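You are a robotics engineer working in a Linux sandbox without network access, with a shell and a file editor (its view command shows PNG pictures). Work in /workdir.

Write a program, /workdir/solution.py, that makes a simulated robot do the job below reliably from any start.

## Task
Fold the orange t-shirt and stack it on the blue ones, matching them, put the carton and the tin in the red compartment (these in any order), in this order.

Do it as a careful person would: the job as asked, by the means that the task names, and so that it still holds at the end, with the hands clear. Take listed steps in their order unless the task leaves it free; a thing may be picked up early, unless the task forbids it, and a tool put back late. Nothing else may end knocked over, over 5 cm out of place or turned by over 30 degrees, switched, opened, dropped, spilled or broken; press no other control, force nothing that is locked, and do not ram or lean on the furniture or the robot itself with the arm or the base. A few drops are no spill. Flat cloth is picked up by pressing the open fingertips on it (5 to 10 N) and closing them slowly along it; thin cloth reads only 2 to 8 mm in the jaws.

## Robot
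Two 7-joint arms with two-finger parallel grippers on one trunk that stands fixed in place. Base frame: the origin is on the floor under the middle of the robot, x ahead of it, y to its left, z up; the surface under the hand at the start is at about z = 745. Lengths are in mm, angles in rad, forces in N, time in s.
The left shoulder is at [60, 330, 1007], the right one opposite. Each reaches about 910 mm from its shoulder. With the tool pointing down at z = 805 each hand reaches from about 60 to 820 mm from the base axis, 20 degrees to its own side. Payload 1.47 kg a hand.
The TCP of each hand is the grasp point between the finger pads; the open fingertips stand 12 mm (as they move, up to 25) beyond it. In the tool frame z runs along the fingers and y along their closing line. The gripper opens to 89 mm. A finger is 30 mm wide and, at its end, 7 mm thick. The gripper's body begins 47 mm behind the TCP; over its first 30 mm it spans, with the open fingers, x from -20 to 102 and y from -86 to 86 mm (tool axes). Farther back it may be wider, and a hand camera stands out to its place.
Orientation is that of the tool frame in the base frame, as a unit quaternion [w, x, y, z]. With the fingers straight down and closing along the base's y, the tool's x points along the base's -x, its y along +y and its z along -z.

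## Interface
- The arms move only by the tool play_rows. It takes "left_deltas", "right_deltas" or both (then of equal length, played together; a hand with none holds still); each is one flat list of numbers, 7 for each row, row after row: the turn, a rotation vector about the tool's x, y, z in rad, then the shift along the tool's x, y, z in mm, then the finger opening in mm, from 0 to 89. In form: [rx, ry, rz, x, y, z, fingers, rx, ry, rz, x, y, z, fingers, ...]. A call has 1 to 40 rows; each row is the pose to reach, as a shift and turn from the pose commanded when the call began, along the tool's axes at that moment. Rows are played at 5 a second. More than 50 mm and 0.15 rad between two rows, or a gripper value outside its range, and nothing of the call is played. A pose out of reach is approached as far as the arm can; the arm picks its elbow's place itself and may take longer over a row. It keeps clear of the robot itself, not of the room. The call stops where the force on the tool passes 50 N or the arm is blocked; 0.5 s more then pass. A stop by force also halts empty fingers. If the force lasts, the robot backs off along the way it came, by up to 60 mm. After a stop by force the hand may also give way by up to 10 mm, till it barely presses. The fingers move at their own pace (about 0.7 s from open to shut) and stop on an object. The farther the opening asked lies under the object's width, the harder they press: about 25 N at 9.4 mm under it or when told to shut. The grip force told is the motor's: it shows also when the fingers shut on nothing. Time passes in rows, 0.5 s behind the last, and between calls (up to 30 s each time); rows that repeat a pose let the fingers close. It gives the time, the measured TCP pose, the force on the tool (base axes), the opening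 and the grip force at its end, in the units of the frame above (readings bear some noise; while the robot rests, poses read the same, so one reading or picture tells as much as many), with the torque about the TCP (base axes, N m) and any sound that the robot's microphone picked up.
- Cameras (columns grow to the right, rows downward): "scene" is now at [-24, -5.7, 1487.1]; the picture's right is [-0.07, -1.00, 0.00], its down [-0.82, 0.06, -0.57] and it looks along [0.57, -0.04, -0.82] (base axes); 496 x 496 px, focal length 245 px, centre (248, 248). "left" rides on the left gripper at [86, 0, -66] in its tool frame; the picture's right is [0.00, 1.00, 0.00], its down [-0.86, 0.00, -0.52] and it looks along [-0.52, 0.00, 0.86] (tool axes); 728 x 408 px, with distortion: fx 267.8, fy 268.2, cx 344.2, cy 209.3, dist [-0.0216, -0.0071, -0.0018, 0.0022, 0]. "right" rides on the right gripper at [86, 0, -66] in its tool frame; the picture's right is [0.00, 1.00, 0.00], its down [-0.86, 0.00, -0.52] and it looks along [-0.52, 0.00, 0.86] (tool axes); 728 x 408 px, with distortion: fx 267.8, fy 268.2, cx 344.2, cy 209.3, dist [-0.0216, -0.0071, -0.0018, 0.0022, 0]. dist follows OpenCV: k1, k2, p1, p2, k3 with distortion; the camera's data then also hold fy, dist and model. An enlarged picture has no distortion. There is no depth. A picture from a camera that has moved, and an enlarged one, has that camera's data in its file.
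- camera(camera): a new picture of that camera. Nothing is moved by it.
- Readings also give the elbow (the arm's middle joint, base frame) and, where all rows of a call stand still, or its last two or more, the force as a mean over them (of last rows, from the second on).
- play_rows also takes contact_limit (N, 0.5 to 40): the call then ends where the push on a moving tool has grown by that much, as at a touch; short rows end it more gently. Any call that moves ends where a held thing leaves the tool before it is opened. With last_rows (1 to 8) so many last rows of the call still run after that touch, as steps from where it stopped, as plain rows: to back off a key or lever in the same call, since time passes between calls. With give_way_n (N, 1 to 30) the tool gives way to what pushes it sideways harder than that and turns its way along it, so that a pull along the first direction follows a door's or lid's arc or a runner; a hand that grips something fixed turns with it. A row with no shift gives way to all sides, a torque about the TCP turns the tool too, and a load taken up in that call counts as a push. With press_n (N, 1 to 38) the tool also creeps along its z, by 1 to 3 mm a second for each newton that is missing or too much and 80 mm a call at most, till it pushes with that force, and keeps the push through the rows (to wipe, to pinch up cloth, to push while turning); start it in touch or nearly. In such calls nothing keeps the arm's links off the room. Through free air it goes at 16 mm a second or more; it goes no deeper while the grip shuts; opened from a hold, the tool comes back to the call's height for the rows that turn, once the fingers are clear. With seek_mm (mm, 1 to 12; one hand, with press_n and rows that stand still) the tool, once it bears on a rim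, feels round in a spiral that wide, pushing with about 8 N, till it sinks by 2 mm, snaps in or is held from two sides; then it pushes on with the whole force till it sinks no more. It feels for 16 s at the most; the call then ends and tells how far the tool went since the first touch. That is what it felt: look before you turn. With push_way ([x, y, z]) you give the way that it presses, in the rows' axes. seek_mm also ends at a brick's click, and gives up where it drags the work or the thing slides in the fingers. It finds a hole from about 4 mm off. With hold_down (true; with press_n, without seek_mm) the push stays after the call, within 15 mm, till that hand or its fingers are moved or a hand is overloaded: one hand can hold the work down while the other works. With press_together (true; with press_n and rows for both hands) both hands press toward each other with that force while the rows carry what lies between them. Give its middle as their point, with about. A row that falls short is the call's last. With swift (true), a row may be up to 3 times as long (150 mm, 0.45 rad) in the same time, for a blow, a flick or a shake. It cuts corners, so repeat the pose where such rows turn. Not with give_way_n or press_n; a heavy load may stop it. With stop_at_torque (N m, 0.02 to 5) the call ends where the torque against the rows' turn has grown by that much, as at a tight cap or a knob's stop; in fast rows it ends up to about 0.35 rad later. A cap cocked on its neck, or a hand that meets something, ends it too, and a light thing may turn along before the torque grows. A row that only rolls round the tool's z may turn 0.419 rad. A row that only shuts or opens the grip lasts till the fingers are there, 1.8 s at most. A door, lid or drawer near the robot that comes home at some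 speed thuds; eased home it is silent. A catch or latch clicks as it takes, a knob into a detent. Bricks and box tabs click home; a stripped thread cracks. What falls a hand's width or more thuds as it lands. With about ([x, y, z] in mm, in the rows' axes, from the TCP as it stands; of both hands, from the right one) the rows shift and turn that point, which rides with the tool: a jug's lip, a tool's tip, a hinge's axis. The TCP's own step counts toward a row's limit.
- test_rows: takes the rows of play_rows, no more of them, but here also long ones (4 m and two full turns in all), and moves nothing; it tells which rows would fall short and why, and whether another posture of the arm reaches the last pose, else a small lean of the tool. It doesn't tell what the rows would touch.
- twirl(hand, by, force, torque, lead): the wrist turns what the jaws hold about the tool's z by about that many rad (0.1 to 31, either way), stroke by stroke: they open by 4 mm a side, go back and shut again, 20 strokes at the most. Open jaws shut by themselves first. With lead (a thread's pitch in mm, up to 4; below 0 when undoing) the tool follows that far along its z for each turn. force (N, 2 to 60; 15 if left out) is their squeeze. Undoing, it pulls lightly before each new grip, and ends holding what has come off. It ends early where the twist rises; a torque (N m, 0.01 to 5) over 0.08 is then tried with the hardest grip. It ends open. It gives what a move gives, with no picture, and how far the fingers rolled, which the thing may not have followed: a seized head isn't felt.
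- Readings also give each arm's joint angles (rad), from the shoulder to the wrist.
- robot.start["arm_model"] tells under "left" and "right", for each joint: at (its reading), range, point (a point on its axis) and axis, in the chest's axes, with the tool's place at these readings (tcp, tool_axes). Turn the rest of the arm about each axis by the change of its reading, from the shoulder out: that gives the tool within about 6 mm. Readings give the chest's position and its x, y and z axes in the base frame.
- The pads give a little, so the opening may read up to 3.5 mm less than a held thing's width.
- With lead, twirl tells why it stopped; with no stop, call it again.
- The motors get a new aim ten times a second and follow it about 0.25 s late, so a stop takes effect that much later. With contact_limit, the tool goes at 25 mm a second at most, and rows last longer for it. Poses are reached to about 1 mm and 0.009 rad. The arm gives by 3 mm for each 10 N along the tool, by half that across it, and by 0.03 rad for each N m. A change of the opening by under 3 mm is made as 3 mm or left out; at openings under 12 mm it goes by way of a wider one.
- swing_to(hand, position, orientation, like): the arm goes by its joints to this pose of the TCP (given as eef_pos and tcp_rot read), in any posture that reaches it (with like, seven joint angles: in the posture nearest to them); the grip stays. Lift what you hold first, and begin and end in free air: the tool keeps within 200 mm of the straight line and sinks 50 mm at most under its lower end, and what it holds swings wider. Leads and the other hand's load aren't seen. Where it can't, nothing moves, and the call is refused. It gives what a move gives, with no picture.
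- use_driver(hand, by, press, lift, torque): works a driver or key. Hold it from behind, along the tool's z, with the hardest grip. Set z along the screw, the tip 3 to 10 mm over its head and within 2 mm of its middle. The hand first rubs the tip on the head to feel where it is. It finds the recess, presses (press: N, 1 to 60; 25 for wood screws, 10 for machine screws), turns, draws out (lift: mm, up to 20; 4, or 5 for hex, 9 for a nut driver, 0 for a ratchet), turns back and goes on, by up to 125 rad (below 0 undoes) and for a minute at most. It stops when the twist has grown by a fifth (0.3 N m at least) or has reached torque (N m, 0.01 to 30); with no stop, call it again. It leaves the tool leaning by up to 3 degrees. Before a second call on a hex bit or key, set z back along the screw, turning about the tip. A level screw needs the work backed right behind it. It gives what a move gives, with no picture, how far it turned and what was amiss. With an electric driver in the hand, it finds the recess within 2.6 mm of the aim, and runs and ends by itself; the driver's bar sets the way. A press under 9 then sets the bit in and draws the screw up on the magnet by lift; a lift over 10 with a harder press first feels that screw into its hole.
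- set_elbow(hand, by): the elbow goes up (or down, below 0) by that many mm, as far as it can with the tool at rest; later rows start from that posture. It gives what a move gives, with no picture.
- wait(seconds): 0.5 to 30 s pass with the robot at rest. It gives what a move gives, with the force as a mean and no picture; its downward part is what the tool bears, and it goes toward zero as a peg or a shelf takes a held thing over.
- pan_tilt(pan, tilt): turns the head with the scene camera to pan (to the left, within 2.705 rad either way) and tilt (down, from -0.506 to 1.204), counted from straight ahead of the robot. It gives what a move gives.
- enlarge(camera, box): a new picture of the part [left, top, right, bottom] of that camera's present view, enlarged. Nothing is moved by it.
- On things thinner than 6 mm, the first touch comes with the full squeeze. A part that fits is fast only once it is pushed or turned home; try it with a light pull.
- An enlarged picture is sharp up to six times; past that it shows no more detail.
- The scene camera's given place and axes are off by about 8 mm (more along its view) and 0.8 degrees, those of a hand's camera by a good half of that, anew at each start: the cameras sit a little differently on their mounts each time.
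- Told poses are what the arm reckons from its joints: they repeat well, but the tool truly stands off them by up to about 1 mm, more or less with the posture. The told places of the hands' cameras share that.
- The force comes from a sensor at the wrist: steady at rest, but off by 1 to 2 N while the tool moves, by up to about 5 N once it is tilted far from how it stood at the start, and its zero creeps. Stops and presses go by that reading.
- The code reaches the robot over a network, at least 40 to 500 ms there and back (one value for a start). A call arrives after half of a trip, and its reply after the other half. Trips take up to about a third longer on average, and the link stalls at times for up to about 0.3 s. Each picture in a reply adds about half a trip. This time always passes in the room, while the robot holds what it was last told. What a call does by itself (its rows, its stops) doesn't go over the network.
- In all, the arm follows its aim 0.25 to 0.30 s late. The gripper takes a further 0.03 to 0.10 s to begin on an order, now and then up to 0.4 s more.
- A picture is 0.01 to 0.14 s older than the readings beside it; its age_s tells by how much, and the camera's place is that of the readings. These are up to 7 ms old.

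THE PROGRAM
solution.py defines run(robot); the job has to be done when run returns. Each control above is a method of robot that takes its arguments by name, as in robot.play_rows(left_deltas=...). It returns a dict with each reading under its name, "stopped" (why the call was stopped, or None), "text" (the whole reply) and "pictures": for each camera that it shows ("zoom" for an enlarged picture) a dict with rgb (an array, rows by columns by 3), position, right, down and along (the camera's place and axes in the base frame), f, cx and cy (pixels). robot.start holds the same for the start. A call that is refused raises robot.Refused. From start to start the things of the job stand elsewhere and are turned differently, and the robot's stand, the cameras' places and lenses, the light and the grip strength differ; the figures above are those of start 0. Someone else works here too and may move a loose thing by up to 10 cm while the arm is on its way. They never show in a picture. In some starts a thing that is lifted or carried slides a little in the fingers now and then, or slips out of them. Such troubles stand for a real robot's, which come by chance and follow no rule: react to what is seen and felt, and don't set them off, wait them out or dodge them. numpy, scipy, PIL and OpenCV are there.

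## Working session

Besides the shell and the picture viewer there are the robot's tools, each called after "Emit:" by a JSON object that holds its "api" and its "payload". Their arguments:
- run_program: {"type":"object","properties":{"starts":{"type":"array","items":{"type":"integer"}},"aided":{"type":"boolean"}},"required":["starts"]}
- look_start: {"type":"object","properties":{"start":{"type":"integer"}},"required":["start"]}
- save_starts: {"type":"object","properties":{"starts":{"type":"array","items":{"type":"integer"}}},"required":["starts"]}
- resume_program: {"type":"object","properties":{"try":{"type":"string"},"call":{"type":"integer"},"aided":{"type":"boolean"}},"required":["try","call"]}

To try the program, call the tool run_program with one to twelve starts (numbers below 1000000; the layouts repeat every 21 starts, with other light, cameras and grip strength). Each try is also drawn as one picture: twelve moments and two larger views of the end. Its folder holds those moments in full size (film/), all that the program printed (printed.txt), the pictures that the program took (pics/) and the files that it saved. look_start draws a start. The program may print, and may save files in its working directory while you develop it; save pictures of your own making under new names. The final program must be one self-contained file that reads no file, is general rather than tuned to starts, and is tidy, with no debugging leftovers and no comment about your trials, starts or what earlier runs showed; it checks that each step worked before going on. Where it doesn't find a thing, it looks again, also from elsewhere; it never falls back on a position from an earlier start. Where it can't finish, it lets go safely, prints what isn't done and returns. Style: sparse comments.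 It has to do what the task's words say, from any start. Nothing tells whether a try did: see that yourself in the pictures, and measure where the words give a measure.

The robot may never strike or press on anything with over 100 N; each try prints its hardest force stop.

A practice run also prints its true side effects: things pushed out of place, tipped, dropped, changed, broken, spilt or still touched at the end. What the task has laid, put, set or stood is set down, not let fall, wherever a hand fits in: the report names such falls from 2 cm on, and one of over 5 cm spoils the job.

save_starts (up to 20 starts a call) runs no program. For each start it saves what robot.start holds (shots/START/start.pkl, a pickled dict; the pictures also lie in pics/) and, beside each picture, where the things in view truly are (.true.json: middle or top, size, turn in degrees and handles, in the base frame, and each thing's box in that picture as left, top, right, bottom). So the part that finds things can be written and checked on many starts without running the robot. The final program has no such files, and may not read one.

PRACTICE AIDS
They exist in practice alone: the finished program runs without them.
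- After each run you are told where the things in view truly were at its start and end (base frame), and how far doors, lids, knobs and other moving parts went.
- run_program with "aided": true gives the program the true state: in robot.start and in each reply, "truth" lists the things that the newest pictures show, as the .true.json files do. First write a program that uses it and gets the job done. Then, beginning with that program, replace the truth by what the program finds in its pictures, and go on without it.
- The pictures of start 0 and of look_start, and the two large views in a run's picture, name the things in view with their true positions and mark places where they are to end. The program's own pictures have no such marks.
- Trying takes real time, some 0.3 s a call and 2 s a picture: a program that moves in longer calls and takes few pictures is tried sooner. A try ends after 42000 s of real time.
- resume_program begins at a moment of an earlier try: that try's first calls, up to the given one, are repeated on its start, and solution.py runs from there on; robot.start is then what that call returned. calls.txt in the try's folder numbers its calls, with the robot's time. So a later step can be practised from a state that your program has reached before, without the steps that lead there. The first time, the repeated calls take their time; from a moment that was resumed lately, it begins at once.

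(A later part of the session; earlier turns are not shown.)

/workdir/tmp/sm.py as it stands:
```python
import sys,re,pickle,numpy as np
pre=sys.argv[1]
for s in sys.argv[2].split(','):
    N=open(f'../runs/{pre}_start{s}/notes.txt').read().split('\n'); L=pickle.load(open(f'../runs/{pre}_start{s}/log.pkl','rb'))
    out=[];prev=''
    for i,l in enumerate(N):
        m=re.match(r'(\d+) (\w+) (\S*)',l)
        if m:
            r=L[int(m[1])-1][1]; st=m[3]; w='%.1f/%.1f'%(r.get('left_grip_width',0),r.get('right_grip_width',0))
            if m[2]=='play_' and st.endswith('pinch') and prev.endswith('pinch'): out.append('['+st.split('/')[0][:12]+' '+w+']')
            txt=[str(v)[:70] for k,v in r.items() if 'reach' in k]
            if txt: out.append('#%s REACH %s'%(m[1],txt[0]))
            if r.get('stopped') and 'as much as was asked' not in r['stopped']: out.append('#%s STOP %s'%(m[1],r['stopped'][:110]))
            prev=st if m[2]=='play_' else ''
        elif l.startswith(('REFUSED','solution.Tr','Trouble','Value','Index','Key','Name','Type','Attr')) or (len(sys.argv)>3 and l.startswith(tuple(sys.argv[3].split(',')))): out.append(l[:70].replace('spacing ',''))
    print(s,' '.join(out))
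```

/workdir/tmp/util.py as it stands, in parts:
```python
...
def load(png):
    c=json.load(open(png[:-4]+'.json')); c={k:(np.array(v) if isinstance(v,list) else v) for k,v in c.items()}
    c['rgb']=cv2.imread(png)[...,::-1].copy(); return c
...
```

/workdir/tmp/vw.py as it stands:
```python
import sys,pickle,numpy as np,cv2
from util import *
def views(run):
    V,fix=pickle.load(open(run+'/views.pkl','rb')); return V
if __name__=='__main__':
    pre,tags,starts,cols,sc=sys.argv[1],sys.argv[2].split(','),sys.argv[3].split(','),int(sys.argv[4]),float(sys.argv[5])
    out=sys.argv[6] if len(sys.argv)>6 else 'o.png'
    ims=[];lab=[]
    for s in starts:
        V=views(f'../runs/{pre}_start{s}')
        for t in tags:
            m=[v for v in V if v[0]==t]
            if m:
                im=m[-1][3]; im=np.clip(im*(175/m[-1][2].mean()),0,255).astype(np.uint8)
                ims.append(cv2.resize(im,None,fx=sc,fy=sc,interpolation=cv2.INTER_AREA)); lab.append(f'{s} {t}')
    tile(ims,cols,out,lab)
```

View /workdir/tmp/o1.png

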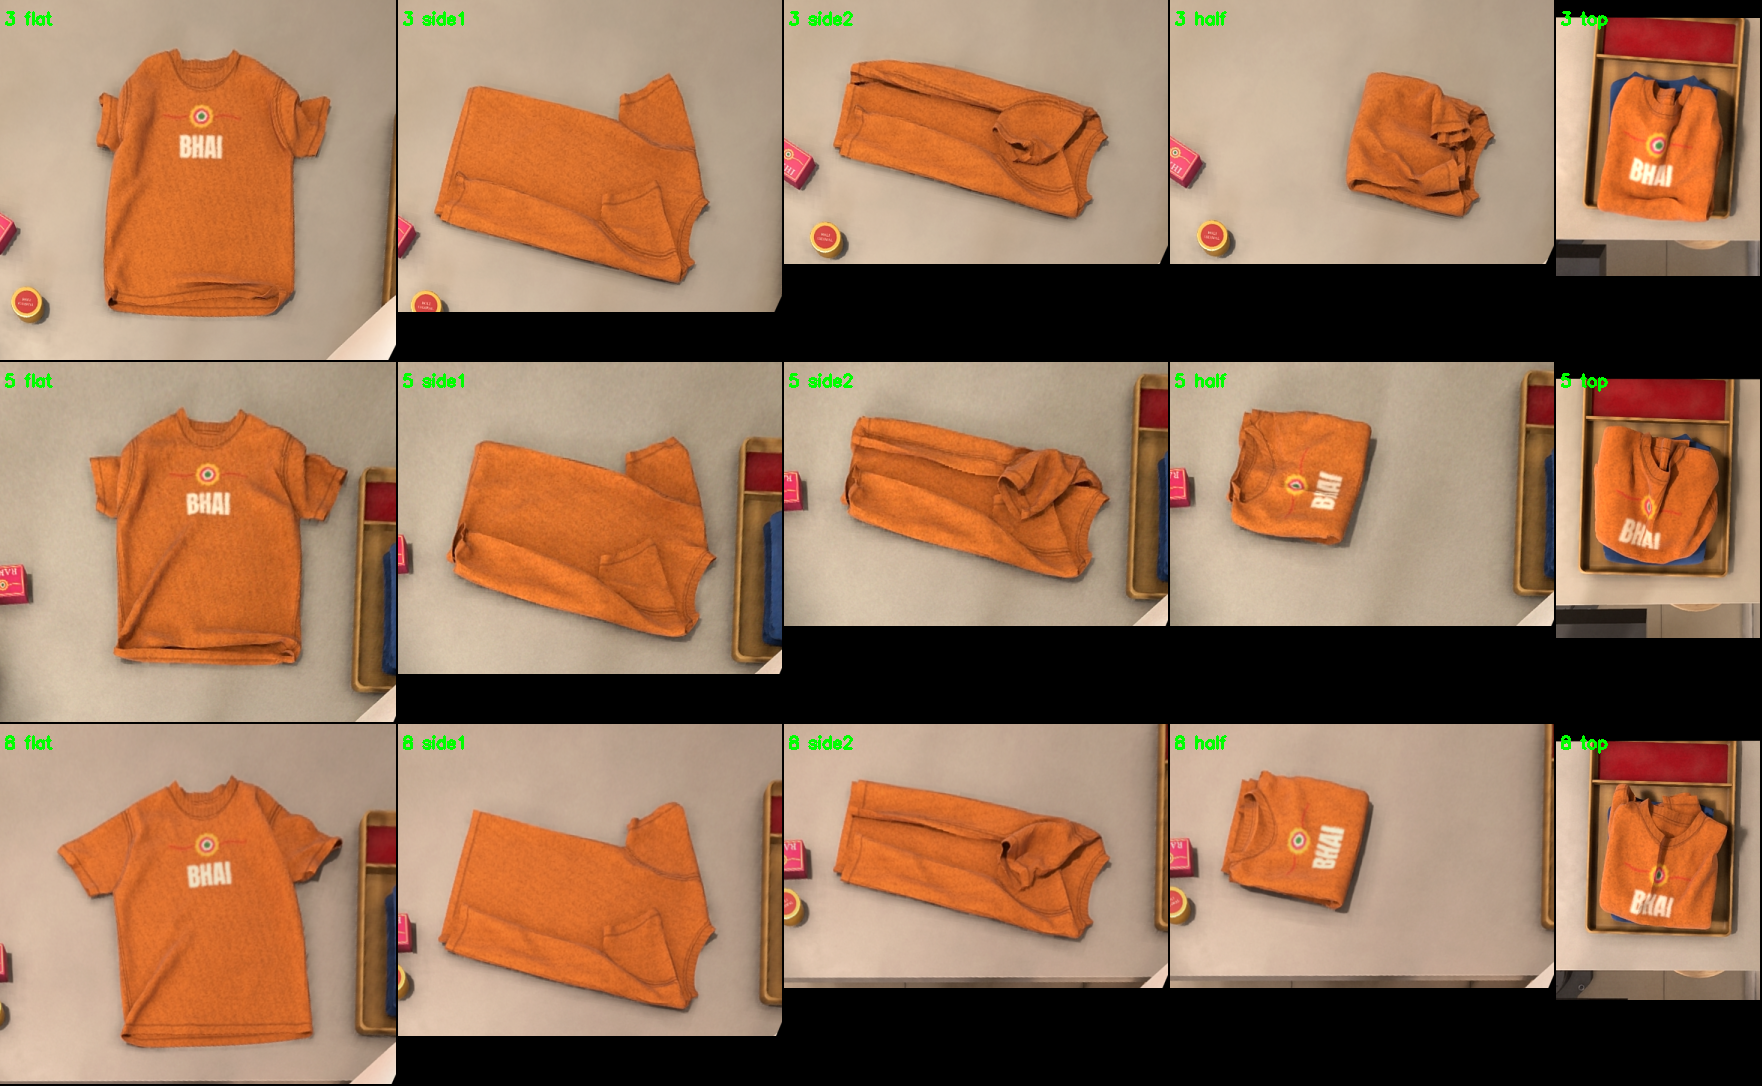

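View /workdir/tmp/o.png

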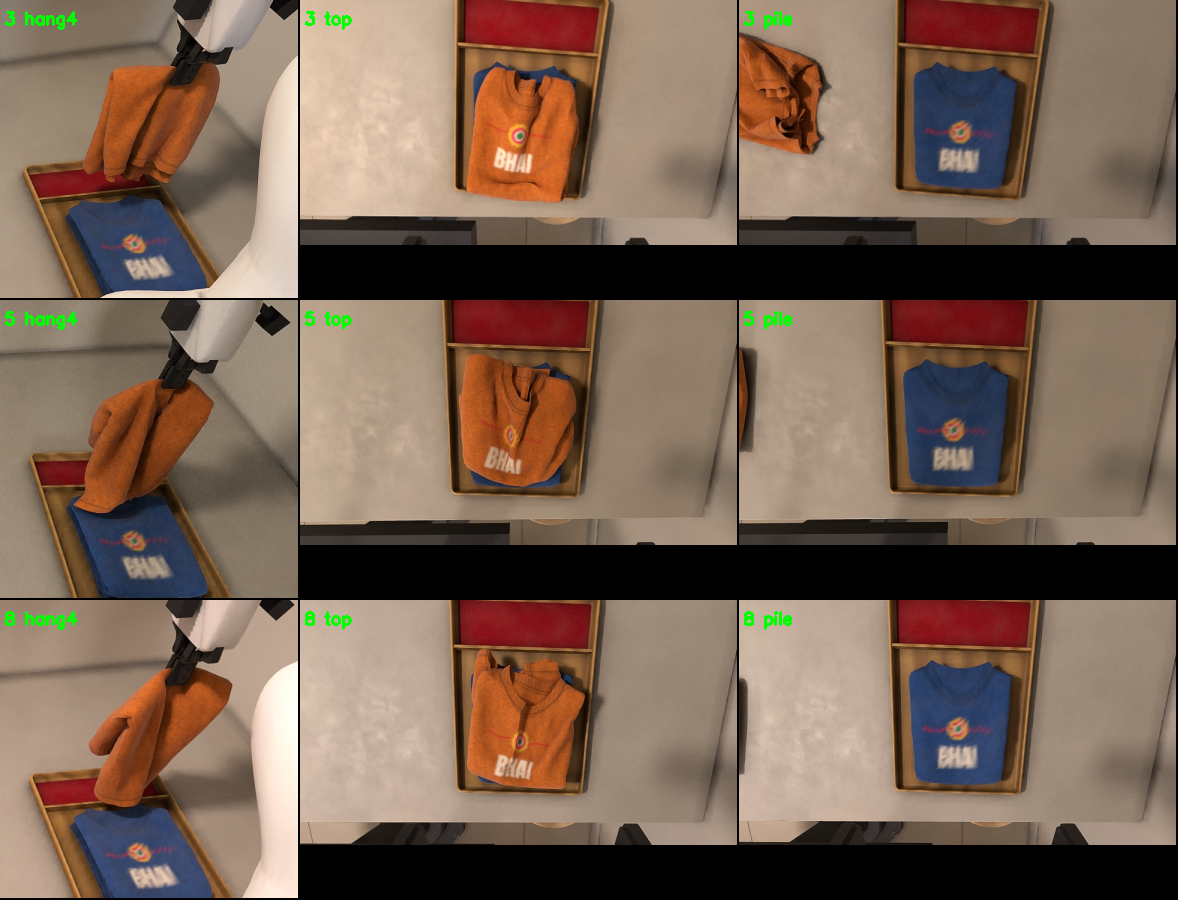

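```bash
cd /workdir; for s in 8 5; do tail -32 runs/010_start$s/notes.txt | cut -c1-210; echo; done; tail -25 runs/010_start8/calls.txt | cut -c1-120; for s in 0 1 2 3 4 5 6 7 8 10 14 18; do tail -1 runs/010_start$s/notes.txt | cut -c1-250; done
```

```text
72 play_ second_side/turn_over/pinch  t 203.2 real 2712 ('l', [621, 64, 773], [1.0, -0.3, 6.6], 4.4) ('r', [635, -249, 772], [1.5, -0.7, 5.7], 1.1)   
73 play_ second_side/turn_over  t 208.0 real 2864 ('l', [517, 92, 778], [0.4, 0.9, 0.9], 4.0) ('r', [382, -186, 778], [-0.3, 0.3, -0.2], 1.1)   
74 play_ second_side/turn_over/let_go  t 210.9 real 2911 ('l', [495, 97, 934], [-0.1, 0.7, -0.1], 19.9) ('r', [359, -180, 934], [-0.3, 0.3, -0.2], 20.3)   
75 swing second_side/see_shirt/look/park/swing  t 214.8 real 2919 ('l', [541, 560, 1010], [0.1, 0.2, -0.1], 19.9) ('r', [359, -180, 934], [-0.3, 0.1, -0.2], 20.3)   
76 swing second_side/see_shirt/look/park/swing  t 219.4 real 2927 ('l', [540, 560, 1009], [-0.4, 0.3, -0.3], 19.9) ('r', [540, -560, 1010], [0.5, -0.6, -0.5], 20.3)   
77 enlar second_side/see_shirt/look/enlarge side2 t 219.4 real 2928 ('l', [540, 560, 1009], [-0.4, 0.3, -0.3], 19.9) ('r', [540, -560, 1010], [0.5, -0.6, -0.5], 20.3)   
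edge -0.3 4 collar [1. 1.] 2.0
78 swing fold_half/turn_over/pinch/swing  t 223.0 real 2934 ('l', [328, -271, 939], [0.1, 0.6, -0.2], 19.9) ('r', [540, -560, 1010], [-0.1, 0.1, -0.4], 20.3)   
79 swing fold_half/turn_over/pinch/swing  t 225.6 real 2940 ('l', [328, -270, 939], [0.3, 0.9, 0.0], 19.9) ('r', [466, -300, 939], [0.1, -0.4, -0.7], 20.3)   
80 play_ fold_half/turn_over/pinch  t 228.2 real 2958 ('l', [327, -271, 788], [0.1, 0.9, 0.0], 30.0) ('r', [466, -301, 787], [0.0, -0.4, -0.5], 30.4)   
81 play_ fold_half/turn_over/pinch  t 230.7 real 2998 ('l', [335, -259, 777], [0.0, -0.5, 4.2], 2.5) ('r', [468, -286, 776], [-0.4, -2.2, 6.8], 2.5)   
82 play_ fold_half/turn_over  t 235.7 real 3100 ('l', [423, 108, 789], [0.3, 0.5, 0.8], 2.5) ('r', [555, 66, 788], [-0.5, 0.1, -0.1], 2.1)   
83 play_ fold_half/turn_over/let_go  t 239.7 real 3153 ('l', [413, 127, 935], [0.2, 0.7, 0.1], 29.6) ('r', [567, 72, 935], [0.1, -0.2, -0.4], 30.0)   
84 swing fold_half/see_shirt/look/park/swing  t 243.2 real 3160 ('l', [540, 560, 1010], [-0.1, 0.3, -0.3], 29.6) ('r', [567, 73, 935], [0.4, -0.1, -0.7], 30.0)   
85 swing fold_half/see_shirt/look/park/swing  t 246.6 real 3165 ('l', [540, 560, 1010], [0.1, 0.3, -0.1], 29.6) ('r', [540, -560, 1010], [0.3, -0.2, -0.5], 30.0)   
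86 enlar fold_half/see_shirt/look/enlarge half t 246.6 real 3166 ('l', [540, 560, 1010], [0.1, 0.3, -0.1], 29.6) ('r', [540, -560, 1010], [0.3, -0.2, -0.5], 30.0)   
87 swing see_pile/look_down/swing  t 249.1 real 3171 ('l', [540, 560, 1010], [-0.3, -0.4, -0.3], 29.6) ('r', [388, -526, 1139], [0.2, -0.1, -0.3], 30.0)   
88 play_ see_pile/look_down  t 251.3 real 3176 ('l', [540, 560, 1010], [0.1, 0.1, -0.4], 29.6) ('r', [389, -526, 1139], [0.1, -0.1, -0.2], 88.7)   
89 enlar see_pile/look_down/glance/enlarge pile t 251.3 real 3177 ('l', [540, 560, 1010], [0.1, 0.1, -0.4], 29.6) ('r', [389, -526, 1139], [0.1, -0.1, -0.2], 88.7)   
90 swing stack/pinch/swing  t 254.7 real 3183 ('l', [540, 560, 1010], [0.0, 0.1, -0.5], 29.6) ('r', [454, -75, 940], [0.2, -0.2, -0.2], 88.7)   
91 play_ stack/pinch  t 256.5 real 3192 ('l', [540, 560, 1010], [0.2, -0.1, -0.5], 29.6) ('r', [454, -76, 792], [0.2, -0.2, 0.0], 51.7)   
92 play_ stack/pinch  t 259.7 real 3246 ('l', [540, 560, 1010], [0.0, 0.1, -0.3], 29.6) ('r', [462, -51, 776], [-1.4, -2.4, 7.0], 4.8)   
93 play_ stack  t 266.3 real 3360 ('l', [540, 560, 1010], [-0.2, 0.0, -0.6], 29.6) ('r', [578, -530, 1056], [0.0, 0.1, -0.6], 4.4)   
94 enlar stack/note/enlarge hang4 t 266.3 real 3368 ('l', [540, 560, 1010], [-0.2, 0.0, -0.6], 29.6) ('r', [578, -530, 1056], [0.0, 0.1, -0.6], 4.4)   
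95 play_ stack  t 270.5 real 3445 ('l', [540, 560, 1010], [0.1, 0.1, -0.1], 29.6) ('r', [353, -527, 831], [0.4, 0.2, 0.1], 4.4)   
96 play_ stack/let_go  t 273.5 real 3480 ('l', [540, 560, 1010], [0.0, 0.1, -0.4], 29.6) ('r', [330, -527, 938], [-0.1, -0.1, 0.1], 51.7)   
97 swing see_pile/look_down/swing  t 276.2 real 3485 ('l', [540, 560, 1010], [-0.1, 0.2, -0.2], 29.6) ('r', [389, -526, 1139], [0.0, -0.3, 0.0], 51.7)   
98 play_ see_pile/look_down  t 278.3 real 3488 ('l', [540, 560, 1010], [-0.2, 0.1, -0.3], 29.6) ('r', [389, -526, 1139], [-0.1, -0.3, 0.0], 88.7)   
99 enlar see_pile/look_down/glance/enlarge top t 278.3 real 3489 ('l', [540, 560, 1010], [-0.2, 0.1, -0.3], 29.6) ('r', [389, -526, 1139], [-0.1, -0.3, 0.0], 88.7)   
100 swing look/park/swing  t 281.5 real 3495 ('l', [540, 560, 1010], [-0.1, 0.2, -0.5], 29.6) ('r', [539, -560, 1011], [0.2, -0.2, -0.6], 88.7)   
101 enlar look/enlarge end t 281.5 real 3497 ('l', [540, 560, 1010], [-0.1, 0.2, -0.5], 29.6) ('r', [539, -560, 1011], [0.2, -0.2, -0.6], 88.7)   
fix [ 2.994e+00 -9.520e-01 -5.991e+00 -0.000e+00 -2.000e-03  9.000e-03] felt (array([ 631.15203857, -530.86755371]), np.float64(1.5455355780652225)) pile (array([ 454.4206543 , -529.17938232]), array([ 0.999874

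69 play_ second_side/turn_over/pinch  t 179.9 real 2471 ('l', [607, 58, 772], [1.5, -0.1, 6.8], 4.0) ('r', [610, -249, 772], [2.3, -0.5, 5.9], 2.0)   
70 play_ second_side/turn_over  t 184.4 real 2599 ('l', [515, 83, 773], [0.6, 0.0, 0.3], 3.6) ('r', [370, -184, 775], [0.1, -0.2, -0.1], 2.0)   
71 play_ second_side/turn_over/let_go  t 187.4 real 2635 ('l', [474, 94, 928], [0.8, 0.0, 0.4], 19.6) ('r', [330, -171, 932], [0.2, -0.4, -0.2], 20.0)   
72 swing second_side/see_shirt/look/park/swing  t 191.7 real 2644 ('l', [540, 560, 1010], [-0.1, -0.1, -0.4], 19.6) ('r', [330, -171, 932], [0.0, -0.5, -0.1], 20.0)   
73 swing second_side/see_shirt/look/park/swing  t 196.7 real 2656 ('l', [540, 560, 1010], [-0.1, 0.0, -0.2], 19.6) ('r', [540, -547, 1010], [0.4, -0.2, -0.1], 20.0)   
74 enlar second_side/see_shirt/look/enlarge side2 t 196.7 real 2657 ('l', [540, 560, 1010], [-0.1, 0.0, -0.2], 19.6) ('r', [540, -547, 1010], [0.4, -0.2, -0.1], 20.0)   
edge -0.2 7 collar [-3.  1.] 2.8
75 swing fold_half/turn_over/pinch/swing  t 199.8 real 2663 ('l', [318, -270, 940], [0.1, 0.0, -0.3], 19.6) ('r', [540, -547, 1010], [0.7, -0.4, 0.0], 20.0)   
76 swing fold_half/turn_over/pinch/swing  t 201.5 real 2667 ('l', [318, -269, 940], [0.3, -0.2, 0.0], 19.6) ('r', [454, -293, 940], [0.5, 0.1, 0.3], 20.0)   
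77 play_ fold_half/turn_over/pinch  t 203.2 real 2677 ('l', [318, -270, 787], [0.6, 0.2, -0.2], 30.0) ('r', [454, -294, 786], [0.5, -0.2, 0.0], 30.0)   
78 play_ fold_half/turn_over/pinch  t 205.5 real 2717 ('l', [325, -259, 775], [-0.4, -1.7, 6.6], 2.8) ('r', [457, -279, 775], [0.6, -1.7, 5.7], 2.8)   
79 play_ fold_half/turn_over  t 209.7 real 2822 ('l', [412, 108, 788], [0.5, -0.9, 0.3], 2.8) ('r', [540, 56, 787], [-0.1, 0.2, 0.6], 2.8)   
80 play_ fold_half/turn_over/let_go  t 213.2 real 2876 ('l', [406, 124, 936], [0.3, 0.0, -0.3], 30.0) ('r', [552, 67, 937], [0.5, -0.2, -0.2], 30.0)   
81 swing fold_half/see_shirt/look/park/swing  t 216.5 real 2886 ('l', [540, 559, 1010], [0.2, 0.5, -0.2], 30.0) ('r', [552, 67, 937], [0.7, 0.0, -0.3], 30.0)   
82 swing fold_half/see_shirt/look/park/swing  t 219.8 real 2895 ('l', [540, 560, 1010], [-0.1, -0.2, -0.1], 30.0) ('r', [541, -547, 1010], [0.5, -0.2, -0.2], 30.0)   
83 enlar fold_half/see_shirt/look/enlarge half t 219.8 real 2896 ('l', [540, 560, 1010], [-0.1, -0.2, -0.1], 30.0) ('r', [541, -547, 1010], [0.5, -0.2, -0.2], 30.0)   
84 swing see_pile/look_down/swing  t 222.9 real 2903 ('l', [540, 559, 1010], [0.1, 0.0, -0.3], 30.0) ('r', [327, -486, 1139], [0.4, -0.2, -0.2], 30.0)   
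85 play_ see_pile/look_down  t 225.0 real 2906 ('l', [540, 559, 1010], [-0.2, -0.1, -0.4], 30.0) ('r', [327, -486, 1139], [0.4, -0.3, -0.3], 88.8)   
86 enlar see_pile/look_down/glance/enlarge pile t 225.0 real 2907 ('l', [540, 559, 1010], [-0.2, -0.1, -0.4], 30.0) ('r', [327, -486, 1139], [0.4, -0.3, -0.3], 88.8)   
87 swing stack/pinch/swing  t 227.8 real 2913 ('l', [540, 560, 1010], [-0.2, 0.0, -0.3], 30.0) ('r', [438, -86, 940], [0.4, -0.1, 0.3], 88.8)   
88 play_ stack/pinch  t 229.4 real 2920 ('l', [540, 559, 1010], [0.0, -0.1, 0.0], 30.0) ('r', [439, -87, 792], [0.5, -0.4, -0.2], 36.0)   
89 play_ stack/pinch  t 232.3 real 2973 ('l', [540, 559, 1010], [0.1, -0.1, -0.1], 30.0) ('r', [444, -69, 775], [-0.2, -2.3, 6.5], 4.0)   
90 play_ stack  t 238.3 real 3090 ('l', [540, 559, 1010], [-0.1, -0.3, -0.1], 30.0) ('r', [512, -485, 1054], [0.6, -0.2, -0.8], 3.6)   
91 enlar stack/note/enlarge hang4 t 238.3 real 3093 ('l', [540, 559, 1010], [-0.1, -0.3, -0.1], 30.0) ('r', [512, -485, 1054], [0.6, -0.2, -0.8], 3.6)   
92 play_ stack  t 242.0 real 3167 ('l', [540, 559, 1010], [0.0, -0.4, -0.3], 30.0) ('r', [293, -477, 830], [1.1, -0.4, 0.1], 3.6)   
93 play_ stack/let_go  t 244.7 real 3205 ('l', [540, 559, 1010], [0.0, -0.3, -0.3], 30.0) ('r', [286, -477, 937], [0.6, -0.5, -0.3], 35.6)   
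94 swing see_pile/look_down/swing  t 247.7 real 3210 ('l', [540, 559, 1010], [0.2, 0.1, -0.2], 30.0) ('r', [327, -486, 1139], [0.3, -0.6, -0.3], 35.6)   
95 play_ see_pile/look_down  t 249.6 real 3213 ('l', [540, 559, 1010], [0.2, 0.0, -0.1], 30.0) ('r', [327, -486, 1139], [0.3, -0.5, -0.4], 88.4)   
96 enlar see_pile/look_down/glance/enlarge top t 249.6 real 3214 ('l', [540, 559, 1010], [0.2, 0.0, -0.1], 30.0) ('r', [327, -486, 1139], [0.3, -0.5, -0.4], 88.4)   
97 swing look/park/swing  t 252.5 real 3218 ('l', [540, 559, 1010], [-0.3, -0.3, 0.1], 30.0) ('r', [539, -548, 1010], [0.5, -0.3, -0.1], 88.4)   
98 enlar look/enlarge end t 252.5 real 3219 ('l', [540, 559, 1010], [-0.3, -0.3, 0.1], 30.0) ('r', [539, -548, 1010], [0.5, -0.3, -0.1], 88.4)   
fix [-9.992e+00  5.512e+00  6.131e+00  4.000e-03  8.000e-03  7.000e-03] felt (array([ 568.85900879, -491.23678589]), np.float64(1.5407277733493023)) pile (array([ 390.26968384, -480.44338989]), array([ 0.999676

77 219.7 s enlarge
78 223.0 s swing_to
79 225.6 s swing_to
80 228.2 s play_rows
81 230.7 s play_rows
82 235.7 s play_rows
83 239.7 s play_rows
84 243.2 s swing_to
85 246.6 s swing_to
86 246.9 s enlarge
87 249.1 s swing_to
88 251.3 s play_rows
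89 251.7 s enlarge
90 254.7 s swing_to
91 256.5 s play_rows
92 259.7 s play_rows
93 266.3 s play_rows
94 266.7 s enlarge
95 270.5 s play_rows
96 273.5 s play_rows
97 276.2 s swing_to
98 278.3 s play_rows
99 278.6 s enlarge
100 281.5 s swing_to
101 281.8 s enlarge
fix [ 2.654e+00 -3.765e+00  1.727e+00 -8.000e-03 -4.000e-03 -2.000e-03] felt (array([ 558.9317627 , -517.82244873]), np.float64(-1.5109801557821978)) pile (array([ 383.79989624, -531.12341309]), array([0.99704197, 0.07685901]))
fix [-1.459e+00 -4.184e+00 -9.916e+00  9.000e-03  7.000e-03 -1.000e-02] felt (array([ 573.875     , -589.53607178]), np.float64(1.4742510114831804)) pile (array([ 400.32925415, -570.62097168]), array([ 0.99656244, -0.0828451 ]))
fix [ 1.595 -3.118  4.047  0.005 -0.005 -0.007] felt (array([ 606. , -424.5]), np.float64(-1.5707963267948966)) pile (array([ 423.25430298, -434.70291138]), array([0.99929996, 0.03741103]))
fix [ 3.354 -0.332 -1.192  0.014 -0.004 -0.01 ] felt (array([ 565.37530518, -588.79388428]), np.float64(1.5040335414277002)) pile (array([ 384.50088501, -581.06158447]), array([ 0.99777405, -0.06668543]))
fix [-2.659e+00 -2.239e+00  1.334e+00 -0.000e+00  1.000e-02  2.000e-03] felt (array([ 668.82214355, -535.62841797]), np.float64(1.5424721438633044)) pile (array([ 492.91653442, -531.67895508]), array([ 0.99992189, -0.01249816]))
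fix [-9.992e+00  5.512e+00  6.131e+00  4.000e-03  8.000e-03  7.000e-03] felt (array([ 568.85900879, -491.23678589]), np.float64(1.5407277733493023)) pile (array([ 390.26968384, -480.44338989]), array([ 0.99967632, -0.0254411 ]))
fix [ 9.718e+00 -1.045e+00 -2.704e+00  1.000e-02  3.000e-03  6.000e-03] felt (array([ 569.8548584 , -476.92221069]), np.float64(1.560990168187061)) pile False
fix [-1.9552e+01  6.6020e+00  6.2310e+00  9.0000e-03  3.0000e-03  1.1000e-02] felt (array([ 609.70477295, -451.18933105]), np.float64(1.4212081662618)) pile False
fix [ 2.994e+00 -9.520e-01 -5.991e+00 -0.000e+00 -2.000e-03  9.000e-03] felt (array([ 631.15203857, -530.86755371]), np.float64(1.5455355780652225)) pile (array([ 454.4206543 , -529.17938232]), array([ 0.99987472, -0.01582837]))
fix [-8.281e+00 -3.430e+00  8.019e+00  1.000e-02  4.000e-03 -1.100e-02] felt (array([ 554.0993042 , -474.49993896]), np.float64(-1.5707963267948966)) pile False
fix [ 0.639 -0.86   1.23  -0.006 -0.002  0.005] felt (array([ 612.41094971, -529.07714844]), np.float64(-1.5540369115342978)) pile (array([ 429.44866943, -538.96105957]), array([0.99964055, 0.02680996]))
fix [ 1.0531e+01 -4.6130e+00 -6.8160e+00 -1.2000e-02  1.4000e-02 -4.0000e-03] felt (array([ 623.32220459, -516.20159912]), np.float64(-1.5083924745030766)) pile False
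```

```bash
cd /workdir; for r in 002_start1 003_start0 004_start0 005_start0 006_start0 007_start0 008_start0 009_start0; do echo $r $(tail -1 runs/$r/calls.txt) "|" $(cat runs/$r/notes.txt runs/$r/printed.txt 2>/dev/null | grep -o "t [0-9.]* real [0-9]*" | tail -1); done; ls -la --time-style=full-iso runs | head -20; cat runs/010_start8/printed.txt | head; ls runs/010_start8
```

```text
002_start1 |
003_start0 12 13.1 s enlarge |
004_start0 12 24.9 s camera | t 24.8 real 367
005_start0 39 57.1 s camera | t 57.0 real 85
006_start0 25 45.9 s enlarge | t 41.3 real 542
007_start0 57 84.5 s enlarge | t 83.0 real 150
008_start0 73 176.5 s enlarge | t 176.4 real 3032
009_start0 152 290.4 s enlarge | t 290.3 real 2590
total 216
drwxr-xr-x 54 agent agent 4096 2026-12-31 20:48:56.530160321 +0000 .
drwxr-xr-x  9 agent agent 4096 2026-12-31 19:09:23.966428542 +0000 ..
drwxr-xr-x  3 agent agent 4096 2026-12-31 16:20:20.982884052 +0000 002_start1
drwxr-xr-x  4 agent agent 4096 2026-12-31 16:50:16.034803439 +0000 003_start0
drwxr-xr-x  4 agent agent 4096 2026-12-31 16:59:13.790779289 +0000 004_start0
drwxr-xr-x  4 agent agent 4096 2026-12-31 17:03:08.666768740 +0000 005_start0
drwxr-xr-x  4 agent agent 4096 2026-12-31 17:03:17.074768363 +0000 005_start2
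drwxr-xr-x  4 agent agent 4096 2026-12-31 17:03:14.718768469 +0000 005_start3
drwxr-xr-x  4 agent agent 4096 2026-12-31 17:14:49.442737269 +0000 006_start0
drwxr-xr-x  4 agent agent 4096 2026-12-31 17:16:29.746732765 +0000 006_start1
drwxr-xr-x  4 agent agent 4096 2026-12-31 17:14:19.346738621 +0000 006_start2
drwxr-xr-x  4 agent agent 4096 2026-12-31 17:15:57.770734201 +0000 006_start3
drwxr-xr-x  4 agent agent 4096 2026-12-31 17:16:58.030731495 +0000 006_start4
drwxr-xr-x  4 agent agent 4096 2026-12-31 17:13:59.366739518 +0000 006_start5
drwxr-xr-x  4 agent agent 4096 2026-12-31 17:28:06.234701486 +0000 007_start0
drwxr-xr-x  4 agent agent 4096 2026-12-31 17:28:04.982701543 +0000 007_start11
drwxr-xr-x  4 agent agent 4096 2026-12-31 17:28:07.446701432 +0000 007_start19
drwxr-xr-x  4 agent agent 4096 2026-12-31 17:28:23.318700719 +0000 007_start4
drwxr-xr-x  4 agent agent 4096 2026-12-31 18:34:39.278522163 +0000 008_start0
calls.txt
film
film.png
log.pkl
notes.txt
pics
printed.txt
solution.py
views.pkltail: cannot open 'runs/002_start1/calls.txt' for reading: No such file or directory
```

```bash
cd /workdir/tmp; python sm.py 010 0,1,2,3,4,5,6,7,8,18,10,14 spacing,flat,hem | sed 's/REACH[^#[]*/REACH /g; s/STOP \(.\{30\}\)[^#[]*/STOP \1 /g' | cut -c1-420; python vw.py 010 laid,flat 0,1,2,3,4,5,6,7,8,18,10,14 6 0.48 o1.png
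```

```text
0 [drag_out 3.6/0.0] [hang_by_slee 3.6/5.6] hang1 406 458 hem 274 [hang_by_hem 6.8/2.4] hang2 228 253 flat 120509 4.6 hem [143. 396.] [-143.  417.] [first_side 4.0/3.2] hang3 362 384 [second_side 2.4/2.4] [fold_half 2.4/2.4] [stack 29.6/4.8]
1 [drag_out 2.8/0.0] [hang_by_slee 3.9/4.8] hang1 409 457 hem 297 [hang_by_hem 3.9/3.7] hang2 251 268 #54 REACH [159. 393.] [-159.  404.] [first_side 0.0/3.7] [second_side 2.1/0.0] [fold_half 0.0/3.9] [stack 26.0/4.8]
2 [drag_out 2.9/0.0] [hang_by_slee 3.5/6.1] hang1 422 473 hem 298 [hang_by_hem 2.0/5.5] hang2 226 252 flat 120887 6.1 hem [141. 420.] [-141.  431.] [first_side 2.3/4.1] hang3 375 397 [second_side 3.2/2.3] [fold_half 3.2/2.0] [stack 29.9/6.7]
3 [drag_out 2.4/0.0] [hang_by_slee 3.1/7.2] hang1 409 477 hem 297 [hang_by_hem 3.1/4.3] hang2 225 241 #54 REACH #55 REACH [135. 427.] [-135.  436.] [first_side 2.9/5.5] hang3 392 419 #67 REACH [second_side 4.1/2.9] [fold_half 27.6/3.6] [stack 27.6/6.7]
4 [drag_out 3.6/0.0] [hang_by_slee 3.6/4.4] hang1 405 464 hem 303 [hang_by_hem 2.4/4.4] hang2 258 290 #50 REACH [156. 417.] [-156.  423.] [first_side 2.4/4.4] hang3 370 392 #62 REACH [second_side 2.8/1.6] [fold_half 0.0/2.4] [stack 26.0/2.8]
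5 [drag_out 4.0/0.0] [hang_by_slee 4.0/8.4] hang1 405 455 hem 284 [hang_by_hem 6.4/4.8] hang2 238 266 #49 REACH #50 REACH [149. 414.] [-149.  412.] [first_side 3.2/8.4] hang3 361 388 #61 REACH #62 REACH [second_side 4.0/2.0] [fold_half 2.8/2.8] [stack 30.0/4.0]
6 [drag_out 5.2/0.0] [hang_by_slee 5.6/7.2] hang1 402 464 hem 287 [hang_by_hem 2.4/2.4] hang2 215 236 flat 128776 4.6 hem [126. 380.] [-126.  456.] [first_side 2.4/2.8] hang3 420 442 #66 REACH 
7 [drag_out 3.1/0.0] [hang_by_slee 3.7/8.5] hang1 408 461 hem 304 [hang_by_hem 7.1/3.1] hang2 232 250 flat 138933 3.5 hem [144. 424.] [-144.  429.] [first_side 1.4/3.1] #58 STOP stopped in row 29 (left hand): 
8 [drag_out 2.9/0.0] [hang_by_slee 3.6/4.0] hang1 407 465 hem 303 [hang_by_hem 7.6/2.9] hang2 257 289 flat 140205 3.8 hem [153. 434.] [-153.  426.] [first_side 3.2/3.6] #58 REACH [second_side 4.4/1.1] [fold_half 2.5/2.5] [stack 29.6/4.8]
18 [drag_out 3.3/0.0] [hang_by_slee 3.6/3.9] hang1 409 470 hem 299 [hang_by_hem 8.1/4.8] hang2 253 276 #49 REACH #50 REACH #51 STOP stopped (left hand): the force [114. 439.] [-114.  405.]
10 [drag_out 4.5/0.0] [hang_by_slee 3.8/8.3] hang1 409 467 hem 296 [hang_by_hem 1.9/2.6] hang2 225 251 #54 REACH #55 REACH [123. 376.] [-123.  329.] [first_side 2.6/5.8] hang3 277 299 #67 REACH #69 STOP stopped (right hand): the forc 
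14 [drag_out 3.1/0.0] [hang_by_slee 3.5/4.5] hang1 416 473 hem 305 [hang_by_hem 6.6/6.3] hang2 233 256 #49 REACH #50 REACH [ 92. 434.] [-92. 409.] REFUSED swing_to it found no way there; nothing moved #55 REACH #56 REACH [first_side 0.0/0.0] [second_side 2.8/3.5] [fold_half 27.6/3.1] [stack 27.6/5.9]
```

View /workdir/tmp/o1.png

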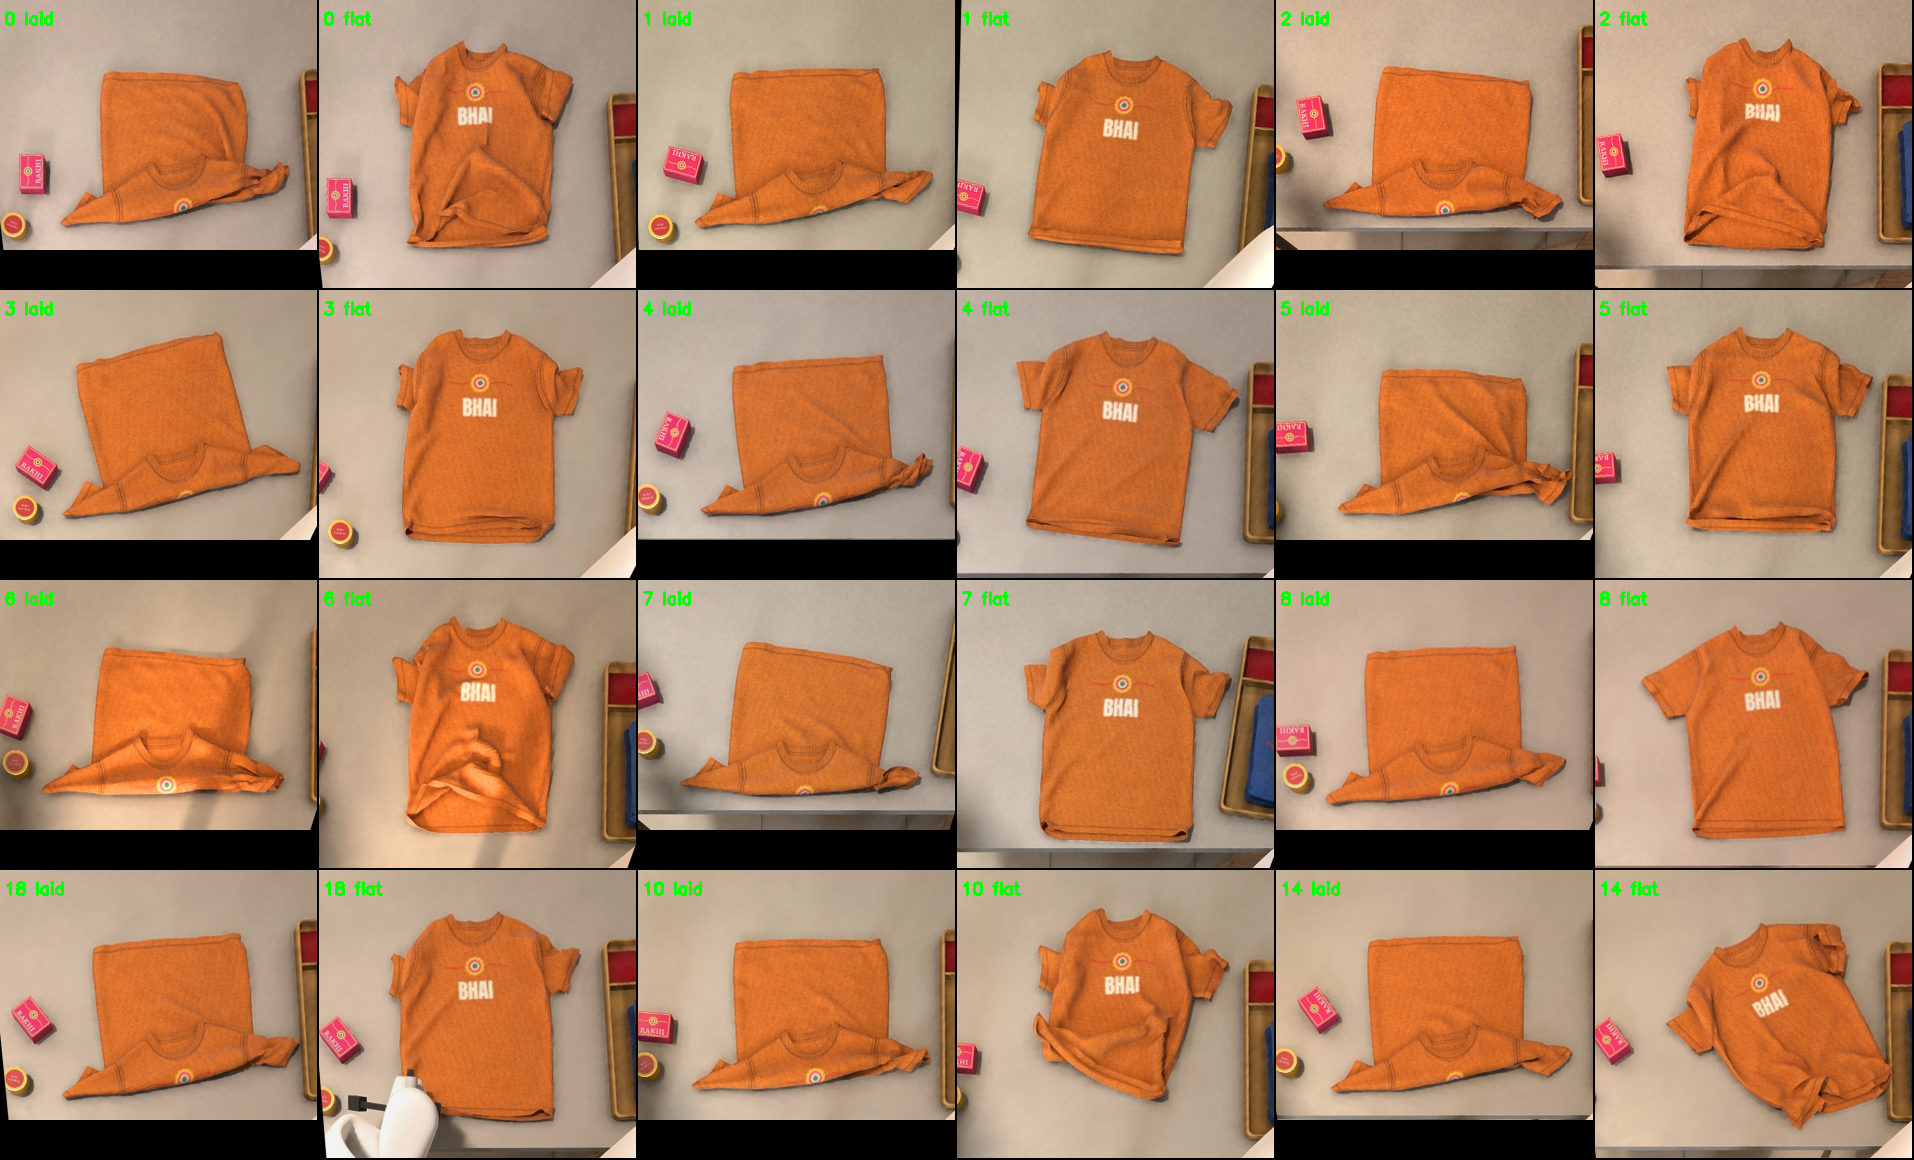

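```bash
cd /workdir/runs; grep -H -i "left the tool\|slid" */notes.txt */printed.txt | sed 's/real [0-9]*//' | cut -c1-330; cd ../tmp; python vw.py 010 side1,side2,half 0,2,4,6,8 6 0.48 o1.png; python - <<'E'
import json,glob
for s in (0,7,16):
    t=json.load(open(f'../shots/{s}/pics/000_scene.true.json'))
    print(s,json.dumps(t)[:1500])
E
```

```text
007_start0/notes.txt:up t 70.6  ('l', [379, 444, 1020], [0.0, -0.4, 0.4], 88.8) ('r', [481, -79, 810], [0.2, -0.3, -0.3], 49.6)  stopped in row 2 (right hand): the held thing left the tool; the commanded pose is now the measured one
007_start0/notes.txt:over t 72.3  ('l', [379, 444, 1020], [0.1, -0.1, 0.2], 88.8) ('r', [521, -311, 846], [0.2, 0.2, 0.3], 47.6)  stopped in row 6 (right hand): the held thing left the tool; the commanded pose is now the measured one
007_start19/notes.txt:grip t 55.8  ('l', [339, 67, 774], [-0.4, -0.1, 4.1], 41.1) ('r', [380, -654, 1020], [-0.1, 0.1, 0.0], 88.9)  stopped in row 1 (left hand): the held thing left the tool; the commanded pose is now the measured one
010_start7/notes.txt:58 play_ first_side/hang_and_lay/follow  t 150.5  ('l', [733, 94, 1119], [0.4, 0.3, 0.0], 0.0) ('r', [659, -286, 1118], [0.1, -0.3, -0.8], 3.1)  stopped in row 29 (left hand): the held thing left the tool; the commanded pose is now the measured one 
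0 {"time_s": 0.0, "things": [{"name": "orange t-shirt", "centre": [657.0, 272.0, 777.0], "corners": [[564.0, 336.0, 749.0], [689.0, 148.0, 753.0], [750.0, 215.0, 747.0], [600.0, 380.0, 748.0]], "top_z": 856.0, "own_corners": [[578.0, 278.0, 746.0], [651.0, 276.0, 746.0], [693.0, 167.0, 746.0], [613.0, 356.0, 746.0]], "lies_open": 0.21, "neck": [737.0, 238.0, 750.0], "box": [134, 195, 195, 241]}, {"name": "carton", "centre": [389.0, 164.0, 757.0], "size": [70.0, 50.0, 24.0], "yaw": 0.0, "tilt": 0, "foot_top_z": [745.0, 769.0], "box": [177, 267, 195, 289]}, {"name": "red compartment", "top": [561.0, -519.0, 750.0], "size": [248.0, 80.0], "yaw": -86.0}, {"name": "tin", "centre": [281.0, 200.0, 758.0], "size": [50.0, 50.0, 26.0], "yaw": -113.0, "tilt": 0, "foot_top_z": [745.0, 771.0], "box": [162, 300, 180, 318]}]}
7 {"time_s": 0.0, "things": [{"name": "orange t-shirt", "centre": [723.0, 288.0, 777.0], "corners": [[619.0, 331.0, 749.0], [780.0, 173.0, 754.0], [826.0, 251.0, 747.0], [645.0, 381.0, 748.0]], "top_z": 856.0, "own_corners": [[644.0, 277.0, 746.0], [716.0, 290.0, 746.0], [780.0, 193.0, 746.0], [663.0, 360.0, 746.0]], "lies_open": 0.2, "neck": [809.0, 271.0, 750.0], "box": [169, 200, 209, 233]}, {"name": "carton", "centre": [486.0, 326.0, 757.0], "size": [70.0, 50.0, 24.0], "yaw": -70.0, "tilt": 0, "foot_top_z": [745.0, 769.0], "box": [164, 246, 182, 261]}, {"name": "red compartment", "top": [611.0, -451.0, 750.0], "size": [248.0, 80.0], "yaw": -99.0}, {"name": "tin", "centre": [377.0, 308.0, 758.0], "size": [50.0, 50.0, 26.0], "yaw": -98.0, "tilt": 0, "foot_top_z": [745.0, 771.0], "box": [167, 267, 180, 279]}]}
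16 {"time_s": 0.0, "things": [{"name": "orange t-shirt", "centre": [729.0, 184.0, 777.0], "corners": [[616.0, 197.0, 749.0], [814.0, 89.0, 753.0], [837.0, 177.0, 747.0], [628.0, 253.0, 748.0]], "top_z": 856.0, "own_corners": [[655.0, 153.0, 746.0], [721.0, 185.0, 746.0], [809.0, 108.0, 746.0], [651.0, 238.0, 746.0]], "lies_open": 0.21, "neck": [815.0, 191.0, 750.0], "box": [161, 199, 206, 241]}, {"name": "carton", "centre": [525.0, 166.0, 757.0], "size": [70.0, 50.0, 24.0], "yaw": -166.0, "tilt": 0, "foot_top_z": [745.0, 769.0], "box": [176, 247, 194, 267]}, {"name": "red compartment", "top": [670.0, -550.0, 750.0], "size": [248.0, 80.0], "yaw": -79.0}, {"name": "tin", "centre": [420.0, 148.0, 758.0], "size": [50.0, 50.0, 26.0], "yaw": -101.0, "tilt": 0, "foot_top_z": [745.0, 771.0], "box": [181, 272, 196, 287]}]}
```

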